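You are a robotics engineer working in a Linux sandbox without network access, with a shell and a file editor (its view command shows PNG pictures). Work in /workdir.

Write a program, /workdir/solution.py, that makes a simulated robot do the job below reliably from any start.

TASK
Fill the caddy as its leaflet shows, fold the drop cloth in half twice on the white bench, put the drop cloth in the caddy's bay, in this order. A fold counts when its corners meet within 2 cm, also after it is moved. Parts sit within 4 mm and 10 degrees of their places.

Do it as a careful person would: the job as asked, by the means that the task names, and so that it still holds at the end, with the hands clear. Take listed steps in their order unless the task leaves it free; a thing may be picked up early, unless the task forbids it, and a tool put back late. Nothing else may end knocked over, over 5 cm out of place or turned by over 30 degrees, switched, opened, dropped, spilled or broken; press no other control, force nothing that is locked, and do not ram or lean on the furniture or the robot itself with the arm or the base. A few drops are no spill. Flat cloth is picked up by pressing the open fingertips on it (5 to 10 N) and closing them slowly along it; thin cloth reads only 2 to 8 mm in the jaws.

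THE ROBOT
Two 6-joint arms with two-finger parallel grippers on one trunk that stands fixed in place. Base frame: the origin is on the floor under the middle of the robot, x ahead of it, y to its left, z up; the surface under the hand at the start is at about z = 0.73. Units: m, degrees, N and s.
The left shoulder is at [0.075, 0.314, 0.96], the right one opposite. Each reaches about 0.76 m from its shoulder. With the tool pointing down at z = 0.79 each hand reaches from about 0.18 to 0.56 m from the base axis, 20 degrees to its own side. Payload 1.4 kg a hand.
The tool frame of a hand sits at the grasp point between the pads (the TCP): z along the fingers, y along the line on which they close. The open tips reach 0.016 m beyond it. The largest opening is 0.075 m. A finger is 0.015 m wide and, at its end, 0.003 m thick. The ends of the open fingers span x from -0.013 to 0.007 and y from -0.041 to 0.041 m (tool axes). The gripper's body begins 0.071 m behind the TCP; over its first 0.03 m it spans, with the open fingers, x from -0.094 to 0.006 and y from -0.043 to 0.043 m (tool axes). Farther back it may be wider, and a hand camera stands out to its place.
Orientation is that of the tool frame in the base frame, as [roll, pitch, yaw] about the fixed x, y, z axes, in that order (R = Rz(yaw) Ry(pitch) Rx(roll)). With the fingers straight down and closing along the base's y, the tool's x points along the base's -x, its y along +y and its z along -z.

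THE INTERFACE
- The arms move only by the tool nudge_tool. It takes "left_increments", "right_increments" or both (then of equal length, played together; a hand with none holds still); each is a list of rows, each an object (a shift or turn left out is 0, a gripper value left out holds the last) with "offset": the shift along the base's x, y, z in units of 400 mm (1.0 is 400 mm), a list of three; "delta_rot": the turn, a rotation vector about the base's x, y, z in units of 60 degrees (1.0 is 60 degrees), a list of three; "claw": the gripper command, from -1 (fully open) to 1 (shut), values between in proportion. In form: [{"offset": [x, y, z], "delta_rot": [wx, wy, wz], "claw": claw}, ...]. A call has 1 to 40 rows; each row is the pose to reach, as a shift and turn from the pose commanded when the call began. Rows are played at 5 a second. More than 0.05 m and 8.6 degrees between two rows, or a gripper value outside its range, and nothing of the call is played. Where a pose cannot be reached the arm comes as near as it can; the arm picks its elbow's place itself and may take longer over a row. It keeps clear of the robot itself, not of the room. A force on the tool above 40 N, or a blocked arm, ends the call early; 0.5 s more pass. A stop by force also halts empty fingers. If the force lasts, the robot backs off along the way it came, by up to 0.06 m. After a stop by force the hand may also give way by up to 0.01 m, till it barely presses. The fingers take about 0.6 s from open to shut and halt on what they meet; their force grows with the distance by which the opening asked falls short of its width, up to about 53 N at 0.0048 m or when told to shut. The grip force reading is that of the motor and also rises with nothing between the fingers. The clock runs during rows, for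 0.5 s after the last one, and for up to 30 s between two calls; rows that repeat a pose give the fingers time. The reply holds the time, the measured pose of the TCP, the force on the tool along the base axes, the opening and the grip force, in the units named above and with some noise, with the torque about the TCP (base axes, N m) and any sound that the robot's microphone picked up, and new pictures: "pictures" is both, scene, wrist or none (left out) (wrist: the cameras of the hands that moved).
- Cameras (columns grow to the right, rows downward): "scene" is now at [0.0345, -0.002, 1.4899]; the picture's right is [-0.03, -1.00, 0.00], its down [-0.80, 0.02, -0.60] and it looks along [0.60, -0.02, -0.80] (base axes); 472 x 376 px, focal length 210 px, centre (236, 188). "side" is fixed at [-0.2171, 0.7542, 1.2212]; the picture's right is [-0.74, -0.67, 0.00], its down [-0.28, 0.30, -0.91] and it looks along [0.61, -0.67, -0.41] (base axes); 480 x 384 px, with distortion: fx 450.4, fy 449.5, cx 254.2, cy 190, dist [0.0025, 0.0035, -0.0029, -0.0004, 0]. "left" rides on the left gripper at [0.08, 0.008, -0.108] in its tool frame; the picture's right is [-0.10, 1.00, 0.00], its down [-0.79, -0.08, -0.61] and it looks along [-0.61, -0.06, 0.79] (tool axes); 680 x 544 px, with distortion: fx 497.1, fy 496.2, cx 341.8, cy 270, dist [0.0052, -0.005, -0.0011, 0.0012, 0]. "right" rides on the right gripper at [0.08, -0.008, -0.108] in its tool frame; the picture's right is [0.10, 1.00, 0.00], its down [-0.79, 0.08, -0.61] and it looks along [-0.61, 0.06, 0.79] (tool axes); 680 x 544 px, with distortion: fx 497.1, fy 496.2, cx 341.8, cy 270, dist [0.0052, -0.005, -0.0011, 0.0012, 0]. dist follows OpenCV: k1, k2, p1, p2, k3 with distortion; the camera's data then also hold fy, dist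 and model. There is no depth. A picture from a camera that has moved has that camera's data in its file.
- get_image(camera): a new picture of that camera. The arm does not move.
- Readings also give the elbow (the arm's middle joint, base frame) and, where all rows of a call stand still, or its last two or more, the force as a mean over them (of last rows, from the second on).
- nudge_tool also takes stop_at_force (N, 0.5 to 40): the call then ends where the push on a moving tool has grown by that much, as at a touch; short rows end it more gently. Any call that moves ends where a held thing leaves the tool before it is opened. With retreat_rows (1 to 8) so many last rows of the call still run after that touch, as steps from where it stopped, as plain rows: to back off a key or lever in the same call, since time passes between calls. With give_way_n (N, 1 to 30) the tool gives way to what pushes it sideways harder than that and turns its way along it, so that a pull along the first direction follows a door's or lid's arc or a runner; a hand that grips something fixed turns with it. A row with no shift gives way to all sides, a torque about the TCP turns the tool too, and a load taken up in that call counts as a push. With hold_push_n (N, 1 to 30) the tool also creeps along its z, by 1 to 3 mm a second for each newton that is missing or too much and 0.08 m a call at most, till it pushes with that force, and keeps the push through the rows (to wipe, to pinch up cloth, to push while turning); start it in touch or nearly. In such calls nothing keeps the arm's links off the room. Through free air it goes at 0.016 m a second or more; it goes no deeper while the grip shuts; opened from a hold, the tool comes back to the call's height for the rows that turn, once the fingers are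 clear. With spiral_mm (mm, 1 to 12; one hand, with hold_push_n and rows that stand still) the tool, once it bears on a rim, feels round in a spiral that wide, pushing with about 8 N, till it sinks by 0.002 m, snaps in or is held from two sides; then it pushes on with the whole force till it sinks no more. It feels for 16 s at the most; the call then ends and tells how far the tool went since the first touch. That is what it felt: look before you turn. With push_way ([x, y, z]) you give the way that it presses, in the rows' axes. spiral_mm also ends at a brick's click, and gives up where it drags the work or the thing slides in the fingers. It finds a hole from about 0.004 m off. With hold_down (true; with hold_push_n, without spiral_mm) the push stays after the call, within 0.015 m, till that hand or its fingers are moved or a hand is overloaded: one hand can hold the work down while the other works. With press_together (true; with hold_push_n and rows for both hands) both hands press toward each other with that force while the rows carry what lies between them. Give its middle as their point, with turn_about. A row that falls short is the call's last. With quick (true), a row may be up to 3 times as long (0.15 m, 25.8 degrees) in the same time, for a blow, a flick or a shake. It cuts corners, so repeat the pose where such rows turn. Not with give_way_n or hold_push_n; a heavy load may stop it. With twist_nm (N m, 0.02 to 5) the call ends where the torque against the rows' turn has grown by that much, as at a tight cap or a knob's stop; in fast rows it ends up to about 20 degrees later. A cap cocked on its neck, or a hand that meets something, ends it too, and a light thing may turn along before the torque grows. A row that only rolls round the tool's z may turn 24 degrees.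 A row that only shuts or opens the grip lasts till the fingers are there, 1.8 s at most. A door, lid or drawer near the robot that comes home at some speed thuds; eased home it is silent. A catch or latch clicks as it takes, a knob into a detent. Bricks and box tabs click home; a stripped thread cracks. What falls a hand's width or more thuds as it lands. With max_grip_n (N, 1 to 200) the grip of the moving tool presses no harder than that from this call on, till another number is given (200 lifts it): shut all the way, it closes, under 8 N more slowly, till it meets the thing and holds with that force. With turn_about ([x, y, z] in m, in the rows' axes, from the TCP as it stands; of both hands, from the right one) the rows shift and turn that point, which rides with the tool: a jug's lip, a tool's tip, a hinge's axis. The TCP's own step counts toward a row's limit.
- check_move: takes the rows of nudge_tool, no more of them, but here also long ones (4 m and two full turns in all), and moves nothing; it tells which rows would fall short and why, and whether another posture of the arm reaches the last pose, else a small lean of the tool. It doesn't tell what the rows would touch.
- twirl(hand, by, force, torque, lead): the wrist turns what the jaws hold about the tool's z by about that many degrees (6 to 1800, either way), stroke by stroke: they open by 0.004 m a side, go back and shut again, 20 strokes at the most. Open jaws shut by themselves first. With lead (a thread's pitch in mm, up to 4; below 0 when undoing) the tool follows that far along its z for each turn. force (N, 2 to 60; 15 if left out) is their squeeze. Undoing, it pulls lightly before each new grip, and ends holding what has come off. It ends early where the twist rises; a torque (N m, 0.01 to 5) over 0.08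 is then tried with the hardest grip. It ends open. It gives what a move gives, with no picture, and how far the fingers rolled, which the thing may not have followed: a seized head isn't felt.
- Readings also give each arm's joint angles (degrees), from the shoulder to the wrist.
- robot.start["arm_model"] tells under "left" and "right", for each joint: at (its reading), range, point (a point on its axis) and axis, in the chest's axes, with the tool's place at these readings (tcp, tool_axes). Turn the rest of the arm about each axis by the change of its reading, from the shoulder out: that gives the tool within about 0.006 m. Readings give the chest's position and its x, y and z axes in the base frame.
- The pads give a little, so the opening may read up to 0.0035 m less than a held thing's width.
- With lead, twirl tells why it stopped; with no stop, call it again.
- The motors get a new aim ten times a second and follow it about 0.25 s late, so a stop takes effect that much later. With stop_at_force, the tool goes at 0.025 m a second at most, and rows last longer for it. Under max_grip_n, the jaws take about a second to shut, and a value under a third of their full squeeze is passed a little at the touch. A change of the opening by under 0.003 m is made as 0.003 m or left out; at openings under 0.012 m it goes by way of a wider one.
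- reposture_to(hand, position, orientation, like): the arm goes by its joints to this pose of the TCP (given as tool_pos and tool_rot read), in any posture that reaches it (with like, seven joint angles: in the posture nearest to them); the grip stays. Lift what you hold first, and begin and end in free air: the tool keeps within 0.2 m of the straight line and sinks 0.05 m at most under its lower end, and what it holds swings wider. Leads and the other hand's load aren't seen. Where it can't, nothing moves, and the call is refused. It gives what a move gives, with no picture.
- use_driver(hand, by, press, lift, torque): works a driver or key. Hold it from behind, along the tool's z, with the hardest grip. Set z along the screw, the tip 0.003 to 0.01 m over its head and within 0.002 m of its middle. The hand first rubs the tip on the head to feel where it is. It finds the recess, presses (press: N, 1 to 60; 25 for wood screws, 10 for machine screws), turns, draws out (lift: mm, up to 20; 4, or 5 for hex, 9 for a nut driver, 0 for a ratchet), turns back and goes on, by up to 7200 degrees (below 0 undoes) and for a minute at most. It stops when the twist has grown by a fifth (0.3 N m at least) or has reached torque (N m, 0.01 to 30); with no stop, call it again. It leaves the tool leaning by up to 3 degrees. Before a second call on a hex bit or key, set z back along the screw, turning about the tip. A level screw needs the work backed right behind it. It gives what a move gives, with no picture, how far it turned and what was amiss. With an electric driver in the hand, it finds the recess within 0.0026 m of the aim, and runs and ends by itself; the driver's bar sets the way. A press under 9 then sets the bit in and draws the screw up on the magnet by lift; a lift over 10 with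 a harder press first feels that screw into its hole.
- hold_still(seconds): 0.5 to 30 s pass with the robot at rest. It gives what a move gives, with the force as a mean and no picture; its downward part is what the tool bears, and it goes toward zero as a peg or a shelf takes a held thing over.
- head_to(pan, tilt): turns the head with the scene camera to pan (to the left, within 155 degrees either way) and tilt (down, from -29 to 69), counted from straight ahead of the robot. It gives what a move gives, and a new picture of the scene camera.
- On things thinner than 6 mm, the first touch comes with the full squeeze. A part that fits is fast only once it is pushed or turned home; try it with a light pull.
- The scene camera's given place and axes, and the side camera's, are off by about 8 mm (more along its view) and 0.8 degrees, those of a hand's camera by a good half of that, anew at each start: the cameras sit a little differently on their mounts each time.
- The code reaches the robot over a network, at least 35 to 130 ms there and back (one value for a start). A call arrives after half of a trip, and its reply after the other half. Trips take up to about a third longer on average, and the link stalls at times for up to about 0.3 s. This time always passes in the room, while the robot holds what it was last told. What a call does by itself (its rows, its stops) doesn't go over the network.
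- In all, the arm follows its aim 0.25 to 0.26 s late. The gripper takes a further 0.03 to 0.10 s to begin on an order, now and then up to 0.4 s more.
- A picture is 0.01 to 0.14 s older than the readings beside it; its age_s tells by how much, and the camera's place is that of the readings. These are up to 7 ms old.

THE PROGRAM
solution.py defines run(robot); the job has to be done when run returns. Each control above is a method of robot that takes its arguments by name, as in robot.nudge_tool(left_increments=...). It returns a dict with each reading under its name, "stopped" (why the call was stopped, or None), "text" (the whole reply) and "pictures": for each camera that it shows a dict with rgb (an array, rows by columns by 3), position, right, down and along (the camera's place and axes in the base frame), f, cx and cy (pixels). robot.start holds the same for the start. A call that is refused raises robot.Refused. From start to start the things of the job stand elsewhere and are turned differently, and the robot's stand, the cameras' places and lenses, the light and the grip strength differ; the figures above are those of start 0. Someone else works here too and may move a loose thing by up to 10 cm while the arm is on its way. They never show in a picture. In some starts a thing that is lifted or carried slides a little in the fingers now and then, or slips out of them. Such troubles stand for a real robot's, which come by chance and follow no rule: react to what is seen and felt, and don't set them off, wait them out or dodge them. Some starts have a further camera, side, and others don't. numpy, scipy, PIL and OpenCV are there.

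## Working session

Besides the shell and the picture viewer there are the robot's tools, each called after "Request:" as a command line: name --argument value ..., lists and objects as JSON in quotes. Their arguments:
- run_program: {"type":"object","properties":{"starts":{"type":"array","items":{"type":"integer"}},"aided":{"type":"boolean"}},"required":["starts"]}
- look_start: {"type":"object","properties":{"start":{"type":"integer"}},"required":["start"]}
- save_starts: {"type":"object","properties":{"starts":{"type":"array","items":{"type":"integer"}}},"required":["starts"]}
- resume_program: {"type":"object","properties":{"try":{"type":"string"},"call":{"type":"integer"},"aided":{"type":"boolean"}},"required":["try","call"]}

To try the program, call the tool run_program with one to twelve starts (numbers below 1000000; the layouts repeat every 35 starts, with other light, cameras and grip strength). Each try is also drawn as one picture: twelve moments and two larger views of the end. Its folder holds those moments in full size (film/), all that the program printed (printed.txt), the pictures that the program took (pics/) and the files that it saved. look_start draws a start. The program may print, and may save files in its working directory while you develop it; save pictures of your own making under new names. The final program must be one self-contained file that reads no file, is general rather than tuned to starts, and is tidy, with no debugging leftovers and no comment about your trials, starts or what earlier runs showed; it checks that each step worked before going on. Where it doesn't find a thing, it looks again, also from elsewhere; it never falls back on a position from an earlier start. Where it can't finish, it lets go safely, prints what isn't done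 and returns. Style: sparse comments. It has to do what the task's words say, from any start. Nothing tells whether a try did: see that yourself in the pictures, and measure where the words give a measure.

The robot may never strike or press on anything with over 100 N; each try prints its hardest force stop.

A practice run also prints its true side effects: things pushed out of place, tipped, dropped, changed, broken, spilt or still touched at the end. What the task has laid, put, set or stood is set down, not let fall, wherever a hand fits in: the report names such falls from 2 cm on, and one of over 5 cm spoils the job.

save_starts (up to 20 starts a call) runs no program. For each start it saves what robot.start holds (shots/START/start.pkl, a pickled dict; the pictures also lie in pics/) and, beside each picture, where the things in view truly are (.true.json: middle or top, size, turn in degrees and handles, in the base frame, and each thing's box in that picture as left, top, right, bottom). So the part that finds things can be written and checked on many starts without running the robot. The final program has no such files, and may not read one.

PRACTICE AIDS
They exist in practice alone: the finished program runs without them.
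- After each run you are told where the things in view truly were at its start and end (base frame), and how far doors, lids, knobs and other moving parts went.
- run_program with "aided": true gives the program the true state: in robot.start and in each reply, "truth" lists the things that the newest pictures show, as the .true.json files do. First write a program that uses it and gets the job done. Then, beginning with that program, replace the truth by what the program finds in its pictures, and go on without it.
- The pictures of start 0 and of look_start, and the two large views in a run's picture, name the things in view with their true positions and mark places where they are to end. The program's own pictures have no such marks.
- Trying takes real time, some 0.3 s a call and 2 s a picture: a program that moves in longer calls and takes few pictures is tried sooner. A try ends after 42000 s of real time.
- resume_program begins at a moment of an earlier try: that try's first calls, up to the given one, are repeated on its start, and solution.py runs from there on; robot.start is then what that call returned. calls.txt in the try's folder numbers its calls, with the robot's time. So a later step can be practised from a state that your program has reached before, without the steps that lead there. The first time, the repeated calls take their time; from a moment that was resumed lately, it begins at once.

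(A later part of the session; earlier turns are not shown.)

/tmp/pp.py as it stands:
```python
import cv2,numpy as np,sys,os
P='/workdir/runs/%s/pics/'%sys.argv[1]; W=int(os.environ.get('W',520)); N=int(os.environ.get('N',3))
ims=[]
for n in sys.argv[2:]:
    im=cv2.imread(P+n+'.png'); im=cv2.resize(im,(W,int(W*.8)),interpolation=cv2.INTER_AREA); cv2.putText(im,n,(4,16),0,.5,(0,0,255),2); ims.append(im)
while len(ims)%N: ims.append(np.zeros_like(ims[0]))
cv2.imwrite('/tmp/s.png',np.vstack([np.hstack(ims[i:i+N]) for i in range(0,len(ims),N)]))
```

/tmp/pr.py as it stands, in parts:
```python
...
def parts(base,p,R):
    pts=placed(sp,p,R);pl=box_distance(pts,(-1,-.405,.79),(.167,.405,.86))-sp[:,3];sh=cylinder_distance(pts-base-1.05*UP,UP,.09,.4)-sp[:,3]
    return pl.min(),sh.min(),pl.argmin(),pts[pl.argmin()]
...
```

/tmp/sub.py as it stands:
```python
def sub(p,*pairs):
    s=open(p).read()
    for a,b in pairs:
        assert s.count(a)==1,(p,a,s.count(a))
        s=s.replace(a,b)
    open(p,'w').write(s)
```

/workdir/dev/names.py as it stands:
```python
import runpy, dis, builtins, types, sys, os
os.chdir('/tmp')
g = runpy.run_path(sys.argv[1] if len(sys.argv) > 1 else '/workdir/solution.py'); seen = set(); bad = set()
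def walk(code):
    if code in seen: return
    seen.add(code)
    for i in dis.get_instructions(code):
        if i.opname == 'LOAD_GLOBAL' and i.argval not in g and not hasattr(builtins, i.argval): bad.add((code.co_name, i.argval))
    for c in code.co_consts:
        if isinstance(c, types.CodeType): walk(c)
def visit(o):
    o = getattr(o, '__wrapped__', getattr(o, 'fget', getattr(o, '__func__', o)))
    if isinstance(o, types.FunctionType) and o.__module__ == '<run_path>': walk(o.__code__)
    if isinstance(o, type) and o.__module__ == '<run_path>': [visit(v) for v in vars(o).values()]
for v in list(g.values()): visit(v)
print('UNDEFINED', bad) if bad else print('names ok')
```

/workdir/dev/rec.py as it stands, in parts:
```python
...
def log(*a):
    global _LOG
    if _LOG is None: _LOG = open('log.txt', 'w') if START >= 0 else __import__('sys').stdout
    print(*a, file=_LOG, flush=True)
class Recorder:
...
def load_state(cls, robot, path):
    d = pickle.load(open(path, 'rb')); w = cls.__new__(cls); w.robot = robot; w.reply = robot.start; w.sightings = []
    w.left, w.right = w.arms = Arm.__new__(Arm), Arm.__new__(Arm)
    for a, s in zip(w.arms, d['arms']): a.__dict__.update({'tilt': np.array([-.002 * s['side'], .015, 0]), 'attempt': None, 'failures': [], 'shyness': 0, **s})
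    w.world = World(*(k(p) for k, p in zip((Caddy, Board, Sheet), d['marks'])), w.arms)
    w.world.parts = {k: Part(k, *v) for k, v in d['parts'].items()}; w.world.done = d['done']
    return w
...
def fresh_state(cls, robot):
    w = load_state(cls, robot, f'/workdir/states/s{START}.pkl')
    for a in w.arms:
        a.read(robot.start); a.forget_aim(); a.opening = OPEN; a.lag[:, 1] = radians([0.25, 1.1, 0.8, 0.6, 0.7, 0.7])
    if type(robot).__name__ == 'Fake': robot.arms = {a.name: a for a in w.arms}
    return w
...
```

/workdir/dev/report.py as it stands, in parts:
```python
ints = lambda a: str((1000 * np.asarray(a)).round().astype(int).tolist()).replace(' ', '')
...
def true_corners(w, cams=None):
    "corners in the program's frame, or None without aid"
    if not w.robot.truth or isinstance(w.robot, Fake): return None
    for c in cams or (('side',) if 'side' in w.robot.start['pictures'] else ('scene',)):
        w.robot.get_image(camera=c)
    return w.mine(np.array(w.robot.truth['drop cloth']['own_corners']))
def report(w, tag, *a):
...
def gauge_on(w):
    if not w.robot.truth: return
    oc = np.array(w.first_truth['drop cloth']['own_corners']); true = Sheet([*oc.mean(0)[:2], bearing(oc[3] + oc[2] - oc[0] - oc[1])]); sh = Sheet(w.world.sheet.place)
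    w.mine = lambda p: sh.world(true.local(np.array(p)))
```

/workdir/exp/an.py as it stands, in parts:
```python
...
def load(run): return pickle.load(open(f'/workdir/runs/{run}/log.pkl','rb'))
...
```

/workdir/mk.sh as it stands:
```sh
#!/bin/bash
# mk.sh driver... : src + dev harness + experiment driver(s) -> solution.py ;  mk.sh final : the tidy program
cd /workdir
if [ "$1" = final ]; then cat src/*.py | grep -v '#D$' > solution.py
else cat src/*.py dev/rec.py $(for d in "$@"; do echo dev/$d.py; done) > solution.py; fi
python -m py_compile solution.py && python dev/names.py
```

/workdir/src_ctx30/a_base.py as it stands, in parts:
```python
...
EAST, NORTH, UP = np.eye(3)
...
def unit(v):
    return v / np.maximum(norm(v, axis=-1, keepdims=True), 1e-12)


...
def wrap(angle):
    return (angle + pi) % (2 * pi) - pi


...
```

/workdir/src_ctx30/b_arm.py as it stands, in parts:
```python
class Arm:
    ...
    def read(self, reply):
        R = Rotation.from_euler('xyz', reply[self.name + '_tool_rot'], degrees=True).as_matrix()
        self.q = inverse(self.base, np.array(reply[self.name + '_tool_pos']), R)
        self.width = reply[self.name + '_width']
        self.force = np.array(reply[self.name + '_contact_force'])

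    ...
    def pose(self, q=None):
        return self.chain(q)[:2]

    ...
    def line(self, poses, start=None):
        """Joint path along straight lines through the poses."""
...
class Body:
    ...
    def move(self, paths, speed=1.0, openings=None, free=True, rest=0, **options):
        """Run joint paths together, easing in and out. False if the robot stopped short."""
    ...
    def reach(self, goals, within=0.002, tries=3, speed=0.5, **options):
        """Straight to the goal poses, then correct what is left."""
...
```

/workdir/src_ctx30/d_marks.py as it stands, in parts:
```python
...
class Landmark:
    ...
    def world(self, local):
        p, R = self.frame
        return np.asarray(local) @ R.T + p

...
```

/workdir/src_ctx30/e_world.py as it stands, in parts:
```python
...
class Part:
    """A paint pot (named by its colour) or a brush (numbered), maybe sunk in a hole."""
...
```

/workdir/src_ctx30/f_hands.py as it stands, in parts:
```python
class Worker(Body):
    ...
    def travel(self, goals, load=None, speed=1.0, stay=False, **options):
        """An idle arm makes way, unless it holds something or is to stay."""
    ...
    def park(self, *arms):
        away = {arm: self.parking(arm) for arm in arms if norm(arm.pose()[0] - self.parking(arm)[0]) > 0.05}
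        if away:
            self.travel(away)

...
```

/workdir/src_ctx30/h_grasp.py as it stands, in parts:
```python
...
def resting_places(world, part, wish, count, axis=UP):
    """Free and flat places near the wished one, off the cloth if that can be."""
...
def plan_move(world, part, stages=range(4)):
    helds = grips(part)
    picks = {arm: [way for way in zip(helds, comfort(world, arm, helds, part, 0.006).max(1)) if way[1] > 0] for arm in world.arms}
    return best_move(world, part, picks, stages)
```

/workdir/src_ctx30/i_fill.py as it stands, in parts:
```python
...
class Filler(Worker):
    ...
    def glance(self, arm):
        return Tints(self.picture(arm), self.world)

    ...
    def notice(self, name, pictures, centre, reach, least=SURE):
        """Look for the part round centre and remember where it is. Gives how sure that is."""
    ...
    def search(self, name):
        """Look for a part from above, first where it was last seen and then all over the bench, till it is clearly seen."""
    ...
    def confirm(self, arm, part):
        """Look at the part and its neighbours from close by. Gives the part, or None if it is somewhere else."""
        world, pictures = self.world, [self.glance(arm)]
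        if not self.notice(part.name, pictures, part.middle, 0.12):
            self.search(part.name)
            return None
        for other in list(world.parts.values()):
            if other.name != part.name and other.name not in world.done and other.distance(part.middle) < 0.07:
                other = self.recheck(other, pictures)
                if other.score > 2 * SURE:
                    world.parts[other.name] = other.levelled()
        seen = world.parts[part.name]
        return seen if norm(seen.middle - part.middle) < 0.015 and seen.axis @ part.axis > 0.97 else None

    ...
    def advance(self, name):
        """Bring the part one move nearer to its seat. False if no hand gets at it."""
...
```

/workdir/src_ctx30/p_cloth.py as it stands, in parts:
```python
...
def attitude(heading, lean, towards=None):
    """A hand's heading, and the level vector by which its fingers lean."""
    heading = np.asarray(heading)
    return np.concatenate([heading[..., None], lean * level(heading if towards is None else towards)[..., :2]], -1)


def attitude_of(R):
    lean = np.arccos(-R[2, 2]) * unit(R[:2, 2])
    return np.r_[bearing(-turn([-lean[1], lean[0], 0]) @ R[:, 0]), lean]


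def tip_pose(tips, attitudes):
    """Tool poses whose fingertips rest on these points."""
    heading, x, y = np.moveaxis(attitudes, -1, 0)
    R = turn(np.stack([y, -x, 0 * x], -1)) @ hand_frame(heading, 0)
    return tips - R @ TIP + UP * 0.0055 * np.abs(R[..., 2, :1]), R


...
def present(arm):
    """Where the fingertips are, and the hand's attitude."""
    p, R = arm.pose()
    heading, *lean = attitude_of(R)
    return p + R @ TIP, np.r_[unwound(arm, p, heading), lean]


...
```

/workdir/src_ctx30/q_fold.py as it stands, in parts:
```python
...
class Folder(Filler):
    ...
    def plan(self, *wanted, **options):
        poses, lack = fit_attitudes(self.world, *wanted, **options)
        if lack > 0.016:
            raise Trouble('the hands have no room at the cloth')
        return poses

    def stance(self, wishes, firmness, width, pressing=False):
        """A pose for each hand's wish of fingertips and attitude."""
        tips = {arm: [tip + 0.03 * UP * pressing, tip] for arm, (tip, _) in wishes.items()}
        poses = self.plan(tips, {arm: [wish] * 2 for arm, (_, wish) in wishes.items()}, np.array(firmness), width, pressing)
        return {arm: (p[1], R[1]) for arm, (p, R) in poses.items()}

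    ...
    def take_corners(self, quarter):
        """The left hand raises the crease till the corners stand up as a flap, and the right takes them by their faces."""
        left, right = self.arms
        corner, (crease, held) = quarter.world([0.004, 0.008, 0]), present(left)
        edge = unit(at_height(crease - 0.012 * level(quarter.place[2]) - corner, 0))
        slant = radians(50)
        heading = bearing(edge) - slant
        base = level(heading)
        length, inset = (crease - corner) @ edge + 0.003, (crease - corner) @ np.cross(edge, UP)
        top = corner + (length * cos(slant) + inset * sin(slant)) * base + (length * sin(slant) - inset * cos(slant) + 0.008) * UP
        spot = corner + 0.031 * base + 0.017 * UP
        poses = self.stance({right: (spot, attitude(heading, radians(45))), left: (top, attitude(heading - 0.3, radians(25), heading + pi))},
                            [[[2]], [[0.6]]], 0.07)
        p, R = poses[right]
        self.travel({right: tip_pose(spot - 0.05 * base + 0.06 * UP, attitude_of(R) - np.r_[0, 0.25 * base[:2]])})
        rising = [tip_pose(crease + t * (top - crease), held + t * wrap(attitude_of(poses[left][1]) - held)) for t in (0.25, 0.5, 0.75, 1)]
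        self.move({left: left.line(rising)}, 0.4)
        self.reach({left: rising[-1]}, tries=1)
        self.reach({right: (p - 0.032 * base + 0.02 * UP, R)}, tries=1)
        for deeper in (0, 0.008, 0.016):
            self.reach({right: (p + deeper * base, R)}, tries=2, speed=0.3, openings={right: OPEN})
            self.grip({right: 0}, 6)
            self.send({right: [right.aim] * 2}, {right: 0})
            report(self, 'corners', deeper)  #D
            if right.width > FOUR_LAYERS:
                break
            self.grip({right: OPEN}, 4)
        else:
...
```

```bash
cd /workdir; cat dev/rec.py; cat dev/y9.py; cat /tmp/head.py; ls shots | wc -l; grep -l "0\.746 *\]" runs/03[56]_start*/log.txt; grep -h "^MOVE.*0\.746 *\]" runs/03[56]_start*/log.txt | sort | uniq -c | sort -rn | awk '{print $3,$4,$6,$8,$9,$10}' | sort | uniq -c
```

```text
# ---- development harness (not part of the final program)
import os, pickle, time, traceback
np.set_printoptions(precision=4, suppress=True, linewidth=170)
START = int(os.getcwd().split('start')[-1]) if 'start' in os.getcwd() else -1
_LOG = None; LIMIT = 1e9
def log(*a):
    global _LOG
    if _LOG is None: _LOG = open('log.txt', 'w') if START >= 0 else __import__('sys').stdout
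    print(*a, file=_LOG, flush=True)
class Recorder:
    def __init__(s, robot):
        s._r = robot; s.start = robot.start; s.Refused = robot.Refused; s.n = 0
        s.f = open('calls.pkl', 'wb'); s._dump('start', {}, robot.start); s.truth = {}; s._truth(robot.start)
    def _truth(s, r):
        t = r.get('truth') or []
        if isinstance(t, dict): t = t.get('things', [])
        if t: s.fresh = t
        for x in t: s.truth[x['name']] = x
    def _dump(s, name, k, r):
        r = dict(r)
        if r.get('pictures'): r['pictures'] = {c: {**p, 'rgb': cv2.imencode('.png', np.asarray(p['rgb']), [cv2.IMWRITE_PNG_COMPRESSION, 1])[1]} for c, p in r['pictures'].items()}
        pickle.dump((name, k, r), s.f); s.f.flush()
    def __getattr__(s, name):
        def call(**k):
            r = getattr(s._r, name)(**k); s.n += 1; s._dump(name, k, r); s._truth(r)
            if r.get('time', 0) > LIMIT: raise TimeoutError
            return r
        return call
def state_of(w):
    return dict(arms=[{k: v for k, v in a.__dict__.items()} for a in w.arms], marks=[m.place for m in (w.world.caddy, w.world.board, w.world.sheet)],
                parts={k: (p.foot, p.axis) for k, p in w.world.parts.items()}, done=w.world.done)
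def dump_state(w, name='state'):
    pickle.dump(state_of(w), open(f'{name}.pkl', 'wb')); log('state', name, 'after call', w.robot.n)
def load_state(cls, robot, path):
    d = pickle.load(open(path, 'rb')); w = cls.__new__(cls); w.robot = robot; w.reply = robot.start; w.sightings = []
    w.left, w.right = w.arms = Arm.__new__(Arm), Arm.__new__(Arm)
    for a, s in zip(w.arms, d['arms']): a.__dict__.update({'tilt': np.array([-.002 * s['side'], .015, 0]), 'attempt': None, 'failures': [], 'shyness': 0, **s})
    w.world = World(*(k(p) for k, p in zip((Caddy, Board, Sheet), d['marks'])), w.arms)
    w.world.parts = {k: Part(k, *v) for k, v in d['parts'].items()}; w.world.done = d['done']
    return w
def corners_now(w, cams=('scene', 'side')):
    for c in cams:
        try: w.robot.get_image(camera=c)
        except Exception: pass
    t = w.robot.truth.get('drop cloth', {}); return np.array(t.get('own_corners', np.zeros((4, 3)))), t.get('top_z'), t.get('lies_open')
def note(w, tag, *arms):
    for a in arms or w.arms:
        p, R = a.pose(); log(w.robot.n, tag, a.name, 'p', p, 'pitch %.1f' % np.degrees(np.arccos(-R[2, 2])), 'F', a.force, 'w %.4f g %.1f' % (a.width, w.reply[a.name + '_grip_force']), 'stop', w.reply['stopped'])
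STIFF = np.array([80, 80, 80, 10, 10, 10.])
def push_aim(a, F):
    p, R, o, ax = forward(a.base, a.q + a.offsets); tau = np.cross(ax, p + R[:, 2] * .014 - o) @ F
    return a.q + a.lag[:, 0] + tau / STIFF + a.lag[:, 1] * np.clip(tau / STIFF / a.lag[:, 1], -1, 1)
def fresh_state(cls, robot):
    w = load_state(cls, robot, f'/workdir/states/s{START}.pkl')
    for a in w.arms:
        a.read(robot.start); a.forget_aim(); a.opening = OPEN; a.lag[:, 1] = radians([0.25, 1.1, 0.8, 0.6, 0.7, 0.7])
    if type(robot).__name__ == 'Fake': robot.arms = {a.name: a for a in w.arms}
    return w
if 'Fake' not in globals(): Fake = int
def run(robot):
    w = fresh_state(Filler, robot); t0 = time.time()
    for i in range(3): w.world.parts[i] = w.world.brush_at_home(i)
    if os.environ.get('BR'):
        for c in PAINTS: w.world.parts[c] = w.world.seat(c); w.world.done.add(c)
    w.refind_caddy = lambda *a: None
    try: w.fill()
    except Exception: log(traceback.format_exc())
    log('real %.0f sim %.0f' % (time.time() - t0, w.reply['time']))
import sys
exec(open('/workdir/dev/lib.py').read())
exec(open('/workdir/dev/rec.py').read().split('class Recorder')[0].replace("_LOG = open('log.txt', 'w') if START >= 0 else ","_LOG = "))
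exec('def state_of'+open('/workdir/dev/rec.py').read().split('def state_of')[1].split('def corners_now')[0])
20
runs/035_start10/log.txt
runs/035_start11/log.txt
runs/036_start1/log.txt
runs/036_start15/log.txt
runs/036_start19/log.txt
runs/036_start2/log.txt
runs/036_start5/log.txt
runs/036_start8/log.txt
      1 black left -113 0.018 [0.3124 0.0587
      1 black left -128 0.014 [0.3124 0.0587
      1 green left 105 0.012 [0.3057 0.0745
      1 green left 120 0.018 [0.3124 0.0587
      1 red left 113 0.016 [0.3124 0.0587
      7 red left 120 0.016 [0.3124 0.0903
      1 red left 120 0.017 [0.3124 0.0903
      1 white left 120 0.018 [0.3124 0.0587
```

```bash
cd /workdir; cat > /tmp/e.py <<'E'
exec(open('/tmp/sub.py').read())
sub('/workdir/src/q_fold.py',
("""        spot = corner + 0.031 * base + 0.017 * UP
        poses = self.stance({right: (spot, attitude(heading, radians(45))), left: (top, attitude(heading - 0.3, radians(25), heading + pi))},
                            [[[2]], [[0.6]]], 0.07)
        p, R = poses[right]
        self.travel({right: tip_pose(spot - 0.05 * base + 0.06 * UP, attitude_of(R) - np.r_[0, 0.25 * base[:2]])})
        rising = [tip_pose(crease + t * (top - crease), held + t * wrap(attitude_of(poses[left][1]) - held)) for t in (0.25, 0.5, 0.75, 1)]
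        self.move({left: left.line(rising)}, 0.4)
        self.reach({left: rising[-1]}, tries=1)
        self.reach({right: (p - 0.032 * base + 0.02 * UP, R)}, tries=1)
""",
"""        approach = corner + np.outer((-0.019, -0.001, 0.031), base) + np.outer((0.077, 0.037, 0.017), UP)
        wishes = {right: [attitude(heading, radians(lean)) for lean in (31, 45, 45)], left: [attitude(heading - 0.3, radians(25), heading + pi)] * 3}
        poses = self.plan({right: approach, left: [top] * 3}, wishes, np.array([[[1], [1], [2]], [[0.2], [0.2], [0.6]]]), 0.07)
        over, behind, (p, R) = zip(*poses[right])
        self.travel({right: over})
        rising = [tip_pose(crease + t * (top - crease), held + t * wrap(attitude_of(poses[left][1][-1]) - held)) for t in (0.25, 0.5, 0.75, 1)]
        self.move({left: left.line(rising)}, 0.4)
        self.reach({left: rising[-1]}, tries=1)
        self.reach({right: behind}, tries=1)
"""),
("quarter.world([0.004, 0.008, 0]), present(left)","quarter.world([0.005, 0.006, 0]), present(left)"))
sub('/workdir/src/i_fill.py',
("""        world, pictures = self.world, [self.glance(arm)]
        if not self.notice(part.name, pictures, part.middle, 0.12):
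            self.search(part.name)
            return None
        for other""",
"""        world, pictures, pose, opening = self.world, [self.glance(arm)], arm.pose(), arm.opening
        if not self.notice(part.name, pictures, part.middle, 0.12):
            self.search(part.name)
            if norm(world.parts[part.name].middle - part.middle) > 0.006:
                return None
            self.travel({arm: pose}, openings={arm: opening})
        for other"""))
E
python /tmp/e.py
cat > dev/x28.py <<'E'
exec(open('/workdir/dev/report.py').read())
_note = note
def note(w, tag, *arms):
    _note(w, tag, *arms)
    c = true_corners(w)
    if c is None: return
    if hasattr(w, 'was'): log('   CLOTH', tag, ints(c - w.was) if np.abs(c - w.was).max() > .0015 else 'still')
    if tag in ('gripped', 'lifted'): w.robot.get_image(camera=arms[0].name)
    w.was = c
class Try(Folder):
    def check_seated(s, arm, name): s.world.done.add(name)
    def insert(s, arm, held, spin): raise TimeoutError
def run(robot):
    w = fresh_state(Try, Recorder(robot)); w.first_truth = dict(w.robot.truth); gauge_on(w); t0 = time.time()
    try:
        note(w, 'start')
        for name in [n for n, p in w.world.parts.items() if not p.upright]:
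            for _ in range(5):
                if w.world.parts[name].upright: break
                w.advance(name)
        for _ in range(2):
            if w.world.parts[2].foot[1] > 0: w.advance(2)
        w.advance(2)
    except TimeoutError: pass
    except Exception: log(traceback.format_exc()); print('ERR')
    finally: w.park(*w.arms); note(w, 'end'); log('real %.0f sim %.0f' % (time.time() - t0, w.reply['time']))
E
python - <<'E'
import pickle,numpy as np
for s in range(20):
    d=pickle.load(open(f'/workdir/states/s{s}.pkl','rb'))
    print(s,len(d['parts']),[(k,np.round(v[0],3).tolist()) for k,v in d['parts'].items() if v[1][2]<.8])
E
cat dev/dc.sh; ./mk.sh x27 >/dev/null; HIDE="GAPS 0.00[0-3]\|STATE\|SITE\|set \|carried\|led\|FORCED\|sidle" A="18 1" B="3 16" dev/dc.sh x21 2>&1 | tail -40
```

```text
0 9 [('red', [0.375, 0.231, 0.745])]
1 9 [('yellow', [0.53, 0.28, 0.745])]
2 9 [('red', [0.618, 0.339, 0.745]), ('green', [0.358, 0.371, 0.745])]
3 9 []
4 9 [('black', [0.485, 0.17, 0.746]), ('white', [0.304, 0.21, 0.746])]
5 9 [('green', [0.608, 0.457, 0.745])]
6 9 []
7 9 []
8 8 [('green', [0.569, 0.269, 0.745])]
9 9 []
10 9 [('black', [0.234, 0.212, 0.745]), ('white', [0.573, 0.204, 0.745])]
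11 9 [('yellow', [0.429, 0.184, 0.747])]
12 9 []
13 9 []
14 9 [('green', [0.474, 0.36, 0.745])]
15 9 [('red', [0.563, 0.348, 0.745])]
16 9 []
17 9 [('blue', [0.35, 0.226, 0.744])]
18 9 [('yellow', [0.351, 0.399, 0.745])]
19 9 [('black', [0.245, 0.351, 0.747])]
#!/bin/bash
# dc.sh driver : dry run of a cloth driver on ten starts
cd /workdir; export OMP_NUM_THREADS=1
timeout 550 python dev/dryc.py $1 ${A:-1 2 3 7 10 19} > /tmp/a.txt 2>&1 & timeout 550 python dev/dryc.py $1 ${B:-5 8 12 13 15 16} > /tmp/b.txt 2>&1; wait
cat /tmp/a.txt /tmp/b.txt | grep -v "${HIDE:-GAPS 0.00[0-3]}" | grep -v '^ *File\|^ *[~^]\|^Trace\|^$' | grep -v 'GAPS sidle 0.0[2-9]\|GAPS sidle 0.[1-9]' | sed 's/np.int64//g' | tr -s ' ' | tr '\n' ';' | sed 's/--/\n--/g; s/GAPS //g'

-- 18; 0.008 ((8), (11)) 7/18 42/22 33/19 24/31; cost 0.64;real 11 sim 186;
-- 1; cost 0.64;real 10 sim 180;
-- 3; cost 0.54;real 11 sim 190;
-- 16; cost 0.42;real 8 sim 179;
```

```bash
cd /workdir; ./mk.sh x28
```

```text
names ok
```

Request:
run_program --starts '[2,5,19,10,15]' --aided true

```text
start 2: the program ran to its end; ended at 102 s after 59 calls; force stops 0; side effects: kit brush2 is still touched; picture: runs/042_start2/film.png
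truly, at the start (base frame, m): paint caddy middle [0.532, -0.352, 0.748], turned -73.0 degrees; red paint pot middle [0.638, 0.333, 0.745], turned 95.0 degrees; yellow paint pot middle [0.51, 0.31, 0.764], turned 71.0 degrees; green paint pot middle [0.354, 0.388, 0.745], turned 7.0 degrees; blue paint pot middle [0.295, 0.261, 0.752], turned -104.0 degrees; white paint pot middle [0.542, 0.205, 0.752], turned -159.0 degrees; black paint pot middle [0.552, 0.422, 0.752], turned 22.0 degrees; stencil brush middle [0.557, 0.351, 0.791], turned -84.0 degrees; stencil brush middle [0.563, 0.3, 0.791], turned -84.0 degrees; stencil brush middle [0.568, 0.248, 0.791], turned -84.0 degrees; drop cloth middle [0.445, 0.03, 0.731], its own corners [[0.245, 0.177, 0.731], [0.247, -0.118, 0.731], [0.643, -0.116, 0.731], [0.643, 0.175, 0.731]], 99% lying open; white bench top [0.545, -0.22, 0.73], turned -90.0 degrees; caddy's bay top [0.585, -0.336, 0.736], turned -73.0 degrees; brown project board middle [0.459, 0.288, 0.745], turned -84.0 degrees
truly, at the end (base frame, m): paint caddy middle [0.532, -0.352, 0.748], turned -73.0 degrees; red paint pot middle [0.638, 0.333, 0.745], turned 95.0 degrees; yellow paint pot middle [0.51, 0.311, 0.764], turned 72.0 degrees; green paint pot middle [0.326, -0.009, 0.753], turned 140.0 degrees; blue paint pot middle [0.295, 0.261, 0.752], turned -104.0 degrees; white paint pot middle [0.542, 0.205, 0.752], turned -159.0 degrees; black paint pot middle [0.552, 0.422, 0.752], turned 22.0 degrees; stencil brush middle [0.561, 0.358, 0.791], turned -95.0 degrees; stencil brush middle [0.563, 0.301, 0.791], turned -84.0 degrees; stencil brush middle [0.155, -0.615, 0.977], turned 123.0 degrees; drop cloth middle [0.445, 0.03, 0.731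], its own corners [[0.245, 0.177, 0.731], [0.247, -0.118, 0.731], [0.643, -0.116, 0.731], [0.643, 0.175, 0.731]], 99% lying open; white bench top [0.545, -0.22, 0.73], turned -90.0 degrees; caddy's bay top [0.585, -0.336, 0.736], turned -73.0 degrees

start 5: the program ran to its end; ended at 112 s after 72 calls; force stops 0; side effects: kit brush2 is still touched; picture: runs/042_start5/film.png
truly, at the start (base frame, m): paint caddy middle [0.509, -0.343, 0.748], turned 167.0 degrees; red paint pot middle [0.387, 0.524, 0.752], turned 116.0 degrees; yellow paint pot middle [0.31, 0.499, 0.752], turned -164.0 degrees; green paint pot middle [0.612, 0.471, 0.745], turned -72.0 degrees; blue paint pot middle [0.448, 0.435, 0.764], turned 38.0 degrees; white paint pot middle [0.331, 0.28, 0.753], turned -127.0 degrees; black paint pot middle [0.325, 0.405, 0.764], turned 84.0 degrees; stencil brush middle [0.535, 0.432, 0.791], turned -87.0 degrees; stencil brush middle [0.538, 0.38, 0.791], turned -87.0 degrees; stencil brush middle [0.541, 0.328, 0.791], turned -87.0 degrees; drop cloth middle [0.445, 0.13, 0.731], its own corners [[0.245, 0.277, 0.731], [0.247, -0.018, 0.731], [0.643, -0.016, 0.731], [0.643, 0.275, 0.731]], 99% lying open; white bench top [0.545, -0.12, 0.73], turned -90.0 degrees; brown project board middle [0.433, 0.375, 0.745], turned -87.0 degrees
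truly, at the end (base frame, m): paint caddy middle [0.509, -0.343, 0.748], turned 167.0 degrees; red paint pot middle [0.387, 0.524, 0.752], turned 116.0 degrees; yellow paint pot middle [0.31, 0.499, 0.752], turned -164.0 degrees; green paint pot middle [0.314, -0.069, 0.752], turned -84.0 degrees; blue paint pot middle [0.448, 0.435, 0.764], turned 38.0 degrees; white paint pot middle [0.333, 0.274, 0.753], turned -127.0 degrees; black paint pot middle [0.325, 0.405, 0.764], turned 84.0 degrees; stencil brush middle [0.535, 0.432, 0.791], turned -87.0 degrees; stencil brush middle [0.538, 0.38, 0.791], turned -87.0 degrees; stencil brush middle [0.153, -0.599, 0.962], turned 80.0 degrees; drop cloth middle [0.446, 0.127, 0.731], its own corners [[0.256, 0.27, 0.732], [0.257, -0.02, 0.731], [0.639, -0.016, 0.731], [0.637, 0.278, 0.731]], 95% lying open; white bench top [0.545, -0.12, 0.73], turned -90.0 degrees; caddy's bay top [0.497, -0.396, 0.736], turned 167.0 degrees

start 19: the program ran to its end; ended at 154 s after 75 calls; force stops 0; side effects: kit brush2 is still touched; picture: runs/042_start19/film.png
truly, at the start (base frame, m): paint caddy middle [0.52, -0.419, 0.748], turned 162.0 degrees; red paint pot middle [0.223, 0.27, 0.752], turned 121.0 degrees; yellow paint pot middle [0.344, 0.401, 0.752], turned 54.0 degrees; green paint pot middle [0.578, 0.287, 0.752], turned -173.0 degrees; blue paint pot middle [0.567, 0.359, 0.752], turned 11.0 degrees; white paint pot middle [0.211, 0.216, 0.752], turned 163.0 degrees; black paint pot middle [0.228, 0.353, 0.745], turned -90.0 degrees; stencil brush middle [0.5, 0.352, 0.791], turned -90.0 degrees; stencil brush middle [0.5, 0.3, 0.791], turned -90.0 degrees; stencil brush middle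 [0.5, 0.248, 0.791], turned -90.0 degrees; drop cloth middle [0.46, 0.03, 0.731], its own corners [[0.257, 0.173, 0.731], [0.265, -0.122, 0.731], [0.661, -0.112, 0.731], [0.655, 0.178, 0.731]], 100% lying open; white bench top [0.545, -0.22, 0.73], turned -90.0 degrees; caddy's bay top [0.503, -0.471, 0.736], turned 162.0 degrees; brown project board middle [0.395, 0.3, 0.745], turned -90.0 degrees
truly, at the end (base frame, m): paint caddy middle [0.52, -0.419, 0.748], turned 162.0 degrees; red paint pot middle [0.223, 0.27, 0.752], turned 121.0 degrees; yellow paint pot middle [0.345, 0.399, 0.752], turned 55.0 degrees; green paint pot middle [0.578, 0.287, 0.752], turned -173.0 degrees; blue paint pot middle [0.574, 0.359, 0.752], turned 11.0 degrees; white paint pot middle [0.211, 0.216, 0.752], turned 163.0 degrees; black paint pot middle [0.332, -0.003, 0.753], turned 40.0 degrees; stencil brush middle [0.519, 0.346, 0.791], turned -92.0 degrees; stencil brush middle [0.517, 0.294, 0.791], turned -92.0 degrees; stencil brush middle [0.153, -0.603, 0.981], turned 104.0 degrees; drop cloth middle [0.46, 0.032, 0.731], its own corners [[0.275, 0.18, 0.731], [0.263, -0.118, 0.731], [0.661, -0.109, 0.731], [0.646, 0.188, 0.731]], 98% lying open; white bench top [0.545, -0.22, 0.73], turned -90.0 degrees; caddy's bay top [0.503, -0.471, 0.736], turned 162.0 degrees

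start 10: the program ran to its end; ended at 195 s after 114 calls; force stops 0; side effects: kit brush2 is still touched; picture: runs/042_start10/film.png
truly, at the start (base frame, m): paint caddy middle [0.422, -0.251, 0.748], turned -87.0 degrees; red paint pot middle [0.428, 0.433, 0.752], turned -69.0 degrees; yellow paint pot middle [0.332, 0.404, 0.752], turned 116.0 degrees; green paint pot middle [0.455, 0.204, 0.764], turned -52.0 degrees; blue paint pot middle [0.587, 0.3, 0.752], turned 168.0 degrees; white paint pot middle [0.597, 0.213, 0.745], turned 92.0 degrees; black paint pot middle [0.214, 0.221, 0.745], turned -87.0 degrees; stencil brush middle [0.509, 0.325, 0.791], turned -90.0 degrees; stencil brush middle [0.509, 0.273, 0.791], turned -90.0 degrees; stencil brush middle [0.51, 0.221, 0.791], turned -90.0 degrees; drop cloth middle [0.456, 0.039, 0.731], its own corners [[0.262, 0.194, 0.732], [0.252, -0.101, 0.731], [0.648, -0.114, 0.731], [0.661, 0.171, 0.734]], 100% lying open; caddy's bay top [0.477, -0.248, 0.736], turned -87.0 degrees; brown project board middle [0.404, 0.273, 0.745], turned -90.0 degrees
truly, at the end (base frame, m): paint caddy middle [0.422, -0.251, 0.748], turned -87.0 degrees; red paint pot middle [0.428, 0.433, 0.752], turned -69.0 degrees; yellow paint pot middle [0.332, 0.404, 0.752], turned 116.0 degrees; green paint pot middle [0.455, 0.205, 0.764], turned -51.0 degrees; blue paint pot middle [0.587, 0.3, 0.752], turned 168.0 degrees; white paint pot middle [0.341, -0.007, 0.753], turned 38.0 degrees; black paint pot middle [0.359, -0.03, 0.753], turned 3.0 degrees; stencil brush middle [0.509, 0.327, 0.791], turned -89.0 degrees; stencil brush middle [0.51, 0.275, 0.791], turned -89.0 degrees;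 stencil brush middle [0.177, -0.613, 0.977], turned 123.0 degrees; drop cloth middle [0.458, 0.031, 0.732], its own corners [[0.26, 0.162, 0.732], [0.252, -0.097, 0.731], [0.649, -0.116, 0.731], [0.66, 0.171, 0.734]], 95% lying open; white bench top [0.545, -0.22, 0.73], turned -90.0 degrees; caddy's bay top [0.477, -0.248, 0.736], turned -87.0 degrees

start 15: the program ran to its end; ended at 124 s after 74 calls; force stops 0; side effects: kit brush2 is still touched; picture: runs/042_start15/film.png
truly, at the start (base frame, m): paint caddy middle [0.398, -0.405, 0.748], turned 14.0 degrees; red paint pot middle [0.582, 0.341, 0.745], turned 93.0 degrees; yellow paint pot middle [0.458, 0.252, 0.764], turned 102.0 degrees; green paint pot middle [0.354, 0.42, 0.752], turned -46.0 degrees; blue paint pot middle [0.591, 0.286, 0.752], turned 74.0 degrees; white paint pot middle [0.467, 0.431, 0.752], turned -70.0 degrees; black paint pot middle [0.412, 0.223, 0.764], turned -72.0 degrees; stencil brush middle [0.497, 0.347, 0.791], turned -85.0 degrees; stencil brush middle [0.502, 0.295, 0.791], turned -85.0 degrees; stencil brush middle [0.506, 0.243, 0.791], turned -85.0 degrees; drop cloth middle [0.445, 0.03, 0.731], its own corners [[0.245, 0.177, 0.731], [0.247, -0.118, 0.731], [0.643, -0.116, 0.731], [0.643, 0.175, 0.731]], 99% lying open; white bench top [0.545, -0.22, 0.73], turned -90.0 degrees; caddy's bay top [0.385, -0.351, 0.736], turned 14.0 degrees; brown project board middle [0.397, 0.286, 0.745], turned -85.0 degrees
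truly, at the end (base frame, m): paint caddy middle [0.398, -0.405, 0.748], turned 14.0 degrees; red paint pot middle [0.327, -0.01, 0.753], turned 87.0 degrees; yellow paint pot middle [0.457, 0.252, 0.764], turned 102.0 degrees; green paint pot middle [0.354, 0.42, 0.752], turned -46.0 degrees; blue paint pot middle [0.591, 0.285, 0.752], turned 74.0 degrees; white paint pot middle [0.467, 0.431, 0.752], turned -70.0 degrees; black paint pot middle [0.412, 0.223, 0.764], turned -72.0 degrees; stencil brush middle [0.497, 0.347, 0.791], turned -85.0 degrees; stencil brush middle [0.502, 0.295, 0.791], turned -85.0 degrees; stencil brush middle [0.149, -0.617, 0.984], turned 122.0 degrees; drop cloth middle [0.445, 0.03, 0.731], its own corners [[0.246, 0.177, 0.731], [0.247, -0.118, 0.731], [0.643, -0.116, 0.731], [0.643, 0.175, 0.731]], 99% lying open; white bench top [0.545, -0.22, 0.73], turned -90.0 degrees; caddy's bay top [0.385, -0.351, 0.736], turned 14.0 degrees
```

```bash
cd /workdir; for s in 5 19 10 15 2; do echo == $s; grep -E "MOVE|grasp miss|CLOTH|TROUBLE|NOPLAN" runs/042_start$s/log.txt | grep -v still | cut -c1-140; done
```

```text
== 5
MOVE green left pitch 120 worth 0.018 [0.3124 0.0587 0.746 ] t 0
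   grasp miss [ 1.3 -1.9  1.3] True
MOVE green left pitch 45 worth 0.025 [ 0.33   -0.0625  0.73  ] t 34
   grasp miss [-3.4  0.   4. ] True
   CLOTH gripped [[14,-9,2],[-1,1,0],[-5,1,0],[-7,2,0]]
   CLOTH lifted [[-3,2,-1],[11,-3,0],[1,-1,0],[1,1,0]]
MOVE 2 left pitch 25 worth 0.023 [ 0.33 -0.05  0.73] t 64
   grasp miss [ 2.7 -0.9  0.5] True
MOVE 2 right pitch 15 worth 0.029 [ 0.4758 -0.1662  0.736 ] t 89
   grasp miss [-0.9  0.6  0.6] True
== 19
MOVE black left pitch -113 worth 0.017 [0.3124 0.0587 0.746 ] t 0
   grasp miss [-3.   0.9  4. ] True
MOVE black left pitch 45 worth 0.025 [0.33  0.    0.731] t 61
   grasp miss [-3.   0.6  4.2] True
   CLOTH gripped [[11,3,0],[-1,0,0],[0,3,0],[-10,10,0]]
   CLOTH lifted [[7,4,1],[-1,4,0],[0,0,0],[1,0,0]]
MOVE 2 left pitch 35 worth 0.026 [ 0.33 -0.15  0.73] t 94
MOVE 2 left pitch 35 worth 0.026 [ 0.33 -0.15  0.73] t 108
   grasp miss [1.5 1.2 1.1] True
MOVE 2 right pitch 25 worth 0.035 [ 0.4944 -0.2319  0.736 ] t 132
   grasp miss [ 0.  -2.3 -0.6] True
== 10
MOVE black left pitch -120 worth 0.015 [0.3124 0.0587 0.746 ] t 0
   grasp miss [-1.3 -0.9  0.4] True
MOVE black left pitch 53 worth 0.024 [0.33  0.    0.731] t 45
   grasp miss [1.6 0.4 1.5] True
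MOVE white left pitch 113 worth 0.012 [0.3124 0.0587 0.746 ] t 80
   grasp miss [1.8 1.6 1.6] True
MOVE white left pitch 53 worth 0.018 [0.33  0.    0.731] t 109
   grasp miss [ 0.1 -0.3  0.5] True
   CLOTH above [[-1,-27,0],[1,0,0],[0,-2,0],[-1,0,0]]
   CLOTH left [[-1,-5,0],[-1,4,0],[1,0,0],[0,0,0]]
MOVE 2 left pitch 25 worth 0.019 [0.33  0.225 0.742] t 140
   grasp miss [-0.   0.9  0.1] True
MOVE 2 right pitch 40 worth 0.024 [ 0.2465 -0.3485  0.736 ] t 167
   grasp miss [ 1.5 -1.8  0.2] True
== 15
MOVE red left pitch 113 worth 0.016 [0.3124 0.0587 0.746 ] t 0
   grasp miss [-0.2 -0.2  2.3] True
MOVE red left pitch 53 worth 0.022 [0.33  0.    0.731] t 38
   grasp miss [ 0.6  0.7 -0.3] True
MOVE 2 left pitch 30 worth 0.024 [ 0.33   -0.1375  0.73  ] t 67
   grasp miss [ 0.5 -0.6 -1.2] True
MOVE 2 right pitch 25 worth 0.030 [ 0.5296 -0.5463  0.736 ] t 100
   grasp miss [-1.   0.7 -0.5] True
== 2
NOPLAN red
NOPLAN red
NOPLAN red
MOVE red left pitch 120 worth 0.016 [0.3124 0.0903 0.746 ] t 6
NOPLAN red
NOPLAN red
MOVE green left pitch 45 worth 0.024 [0.33  0.    0.731] t 20
   grasp miss [-1.1 -1.5  1.6] True
MOVE 2 left pitch 35 worth 0.027 [ 0.33   -0.1375  0.73  ] t 54
   grasp miss [ 2.2 -0.4 -0. ] True
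MOVE 2 right pitch 25 worth 0.035 [ 0.4001 -0.4795  0.736 ] t 79
   grasp miss [-0.4 -0.6  0.4] True
```

```bash
cd /workdir; sed -n '/MOVE white left pitch 113/,/MOVE 2 left/p' runs/042_start10/log.txt | cut -c1-150 | grep -v "held scores\|CLOTH.*still"; grep -n "notice black" runs/042_start10/log.txt; echo; head -20 runs/042_start2/log.txt | cut -c1-150; ls runs/042_start10/pics | grep png | tr '\n' ' '
```

```text
MOVE white left pitch 113 worth 0.012 [0.3124 0.0587 0.746 ] t 80
43 hover left p [0.5653 0.1955 0.7999] pitch 24.8 F [-1.2  0.3  1.6] w 0.0521 g 0.0 stop None
   notice white [0.5951 0.2069 0.7448] [ 1.    0.02 -0.  ] 0.53 0.30
   grasp miss [1.8 1.6 1.6] True
47 gripped left p [0.592  0.2048 0.7545] pitch 24.0 F [-9.8  2.6  1.5] w 0.0289 g 25.1 stop None
50 lifted left p [0.5879 0.206  0.7668] pitch 22.9 F [ 0.9 -1.5 -4.4] w 0.0289 g 24.5 stop None
   held [21.6  0.1  2.1] 112.4 moved [0.5 0.1 0. ] 0.36
53 above left p [0.3243 0.0738 0.7836] pitch 22.4 F [0.  0.7 2.2] w 0.0289 g 24.7 stop None
   held [21.5  0.2  2.2] 112.4 moved [-0.1  0.   0.1] 0.30
   down [ 0.8  0.8 -0.1] short -0.08 [39.8 41.2]
   down [ 1.1  0.7 -1.1] short 0.73 [39.8 41.2]
   opening moved [ 0.2 -0.   0.2]
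60 left left p [0.3087 0.05   0.8074] pitch 22.3 F [ 1.2 -0.2 -2.7] w 0.0521 g 0.1 stop None
   notice white [0.3296 0.0754 0.7471] [ 0.65  0.76 -0.  ] 0.57 0.31
MOVE white left pitch 53 worth 0.018 [0.33  0.    0.731] t 109
62 hover left p [0.3508 0.0994 0.8039] pitch 37.2 F [-4.7 -0.7  2.3] w 0.0521 g 0.0 stop None
   notice white [0.3304 0.0792 0.7471] [0.64 0.77 0.  ] 0.50 0.23
   grasp miss [ 0.1 -0.3  0.5] True
65 gripped left p [0.333  0.0834 0.7535] pitch 37.6 F [-1.6  1.8  3. ] w 0.0293 g 24.6 stop None
68 lifted left p [0.3497 0.0843 0.7737] pitch 37.7 F [-0.9 -0.4 -4.7] w 0.0293 g 24.6 stop None
   held [19.2  0.2 23.9] 52.0 moved [1.8 0.2 2.4] 0.28
71 above left p [0.3217 0.0091 0.7858] pitch 50.8 F [0.9 0.  2.8] w 0.0293 g 23.6 stop None
   CLOTH above [[-1,-27,0],[1,0,0],[0,-2,0],[-1,0,0]]
   held [19.3  0.2 24. ] 52.5 moved [0.1 0.  0. ] 0.15
   down [-0.7 -1.1  1.7] short 0.31 [-0.1  0.3]
   down [ 0.7 -2.   1.4] short 0.32 [-0.4  0.9]
   down [ 1.8 -3.4  1.3] short 0.33 [-0.9  1.3]
   down [ 2.8 -4.6  1.3] short 0.44 [-1.2  1.7]
   down [ 4.6 -5.8  1.5] short 0.37 [-1.7  2.2]
   down [ 5.8 -7.1  1.4] short 0.34 [-2.1  2.7]
   opening moved [0.4 0.2 0.1]
82 left left p [0.3026 0.0329 0.793 ] pitch 57.7 F [ 0.8 -2.6 -4.3] w 0.0521 g 0.0 stop None
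   CLOTH left [[-1,-5,0],[-1,4,0],[1,0,0],[0,0,0]]
   notice white None
MOVE 2 left pitch 25 worth 0.019 [0.33  0.225 0.742] t 140
6:   notice black [0.2081 0.2159 0.7469] [-1.   -0.05  0.02] 0.61 0.16
23:   notice black [0.3285 0.0706 0.7474] [0.69 0.72 0.01] 0.42 0.13
27:   notice black [0.3291 0.0712 0.7464] [ 0.68  0.73 -0.01] 0.54 0.21
48:   notice black [ 0.3395 -0.0102  0.7556] [-0.01 -0.01  1.  ] 0.60 0.21

0 start left p [0.2481 0.4881 0.9993] pitch 3.4 F [-0.2  0.2  0.6] w 0.0750 g 0.1 stop None
0 start right p [ 0.3273 -0.0854  0.9451] pitch 0.9 F [ 0.3 -0.6 -0.6] w 0.0750 g 0.1 stop None
NOPLAN red
   notice red [0.6414 0.3382 0.7469] [1.  0.1 0. ] 0.61 0.27
NOPLAN red
   notice red [0.6405 0.3393 0.7474] [ 1.    0.09 -0.  ] 0.61 0.25
NOPLAN red
   notice red [0.6403 0.3405 0.748 ] [1.   0.09 0.  ] 0.60 0.26
MOVE red left pitch 120 worth 0.016 [0.3124 0.0903 0.746 ] t 6
5 hover left p [0.5986 0.351  0.792 ] pitch 35.2 F [4.7 1.  1.2] w 0.0400 g 0.1 stop None
   CLOTH hover still
   notice red [0.6499 0.3396 0.7413] [-1.   -0.09  0.01] 0.20 0.18
NOPLAN red
   notice red [0.646  0.3396 0.7422] [0.99 0.1  0.03] 0.56 0.26
NOPLAN red
   notice red [0.641  0.3399 0.7482] [1.  0.1 0. ] 0.44 0.27
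MOVE green left pitch 45 worth 0.024 [0.33  0.    0.731] t 20
9 hover left p [0.3605 0.4417 0.8087] pitch 42.8 F [0.2 0.  2.1] w 0.0521 g 0.1 stop None
   CLOTH hover still
   notice green [0.3559 0.3931 0.749 ] [-0.14  0.99 -0.02] 0.51 0.17
000_left.png 000_right.png 000_scene.png 000_side.png 001_side.png 002_left.png 004_side.png 007_side.png 008_left.png 010_left.png 011_side.png 012_left.png 015_left.png 017_side.png 018_left.png 024_left.png 025_side.png 026_left.png 028_side.png 031_side.png 032_left.png 033_left.png 035_side.png 036_left.png 037_left.png 039_side.png 040_left.png 051_left.png 052_side.png 053_left.png 055_side.png 059_side.png 060_left.png 062_left.png 063_side.png 064_left.png 065_left.png 067_side.png 068_left.png 074_left.png 075_side.png 076_left.png 078_side.png 081_side.png 082_left.png 083_left.png 085_side.png 086_left.png 087_left.png 088_side.png 089_left.png 100_left.png 101_side.png 102_left.png 104_side.png 107_side.png 108_left.png 109_left.png 110_side.png 111_left.png 112_left.png 114_side.png 115_left.png 120_left.png 122_side.png 124_right.png 126_side.png 130_side.png 131_right.png 132_right.png 133_side.png 134_right.png 137_side.png 
```

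```bash
cd /workdir; cat > /tmp/a.py <<'E'
exec(open("/tmp/head.py").read())
class R: start=None
w=load_state(Filler,R,'/workdir/states/s10.pkl'); W=w.world
W.parts['black']=Part('black',[.3395,-.0102,.7336])
a=unit(np.array([.65,.76,0])); W.parts['white']=Part('white',np.array([.3296,.0754,.7471])-.022*a,a)
print([p.foot for p in resting_places(W,W.parts['white'],np.array([.33,0,0]),5)])
m=plan_move(W,W.parts['white']); print(m.worth,m.target.foot)
E
OMP_NUM_THREADS=1 python /tmp/a.py; sed -n '28,52p' runs/042_start10/log.txt | cut -c1-150; python /tmp/pp.py 042_start10 059_side 075_side 083_left 085_side 086_left 088_side 089_left 100_left 101_side
```

```text
[array([0.33 , 0.   , 0.731]), array([ 0.305 , -0.0375,  0.731 ]), array([ 0.355 , -0.0375,  0.731 ]), array([0.305 , 0.0375, 0.731 ]), array([0.355 , 0.0375, 0.731 ])]
0.018282019030980666 [0.33  0.    0.731]
   grasp miss [1.6 0.4 1.5] True
24 gripped left p [0.3334 0.0748 0.7537] pitch 37.9 F [-0.6  2.   2.4] w 0.0289 g 24.9 stop None
   CLOTH gripped still
27 lifted left p [0.3512 0.0745 0.7745] pitch 37.8 F [-0.2 -0.3 -3.3] w 0.0289 g 24.6 stop None
   CLOTH lifted still
   held scores [0.01, 0.4, 0.17]
   held [20.2  0.3 25.2] 53.6 moved [3.  0.3 2.5] 0.40
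30 above left p [0.3217 0.0115 0.7865] pitch 52.3 F [0.3 1.1 2.3] w 0.0289 g 24.4 stop None
   CLOTH above still
   held scores [0.49, 0.49, 0.17]
   held [20.2  0.2 25.2] 53.5 moved [-0.  -0.1 -0. ] 0.49
   down [-1.2 -2.4  1.7] short -0.15 [0.1 0.5]
   down [-0.  -3.7  0.7] short 0.10 [-0.3  1. ]
   down [ 1.3 -5.   0.6] short 0.38 [-0.7  1.4]
   down [ 3.1 -6.7  0.7] short 0.43 [-1.1  1.8]
   down [ 4.4 -8.1  0.5] short 0.31 [-1.5  2.2]
   down [ 5.8 -9.7  0.5] short 0.26 [-2.   2.7]
   opening moved [-0.3 -0.4  0.2]
41 left left p [0.312  0.0376 0.791 ] pitch 58.3 F [ 2.3 -3.1 -4.3] w 0.0521 g 0.0 stop None
   CLOTH left still
   notice black [ 0.3395 -0.0102  0.7556] [-0.01 -0.01  1.  ] 0.60 0.21
MOVE white left pitch 113 worth 0.012 [0.3124 0.0587 0.746 ] t 80
43 hover left p [0.5653 0.1955 0.7999] pitch 24.8 F [-1.2  0.3  1.6] w 0.0521 g 0.0 stop None
   CLOTH hover still
   notice white [0.5951 0.2069 0.7448] [ 1.    0.02 -0.  ] 0.53 0.30
```

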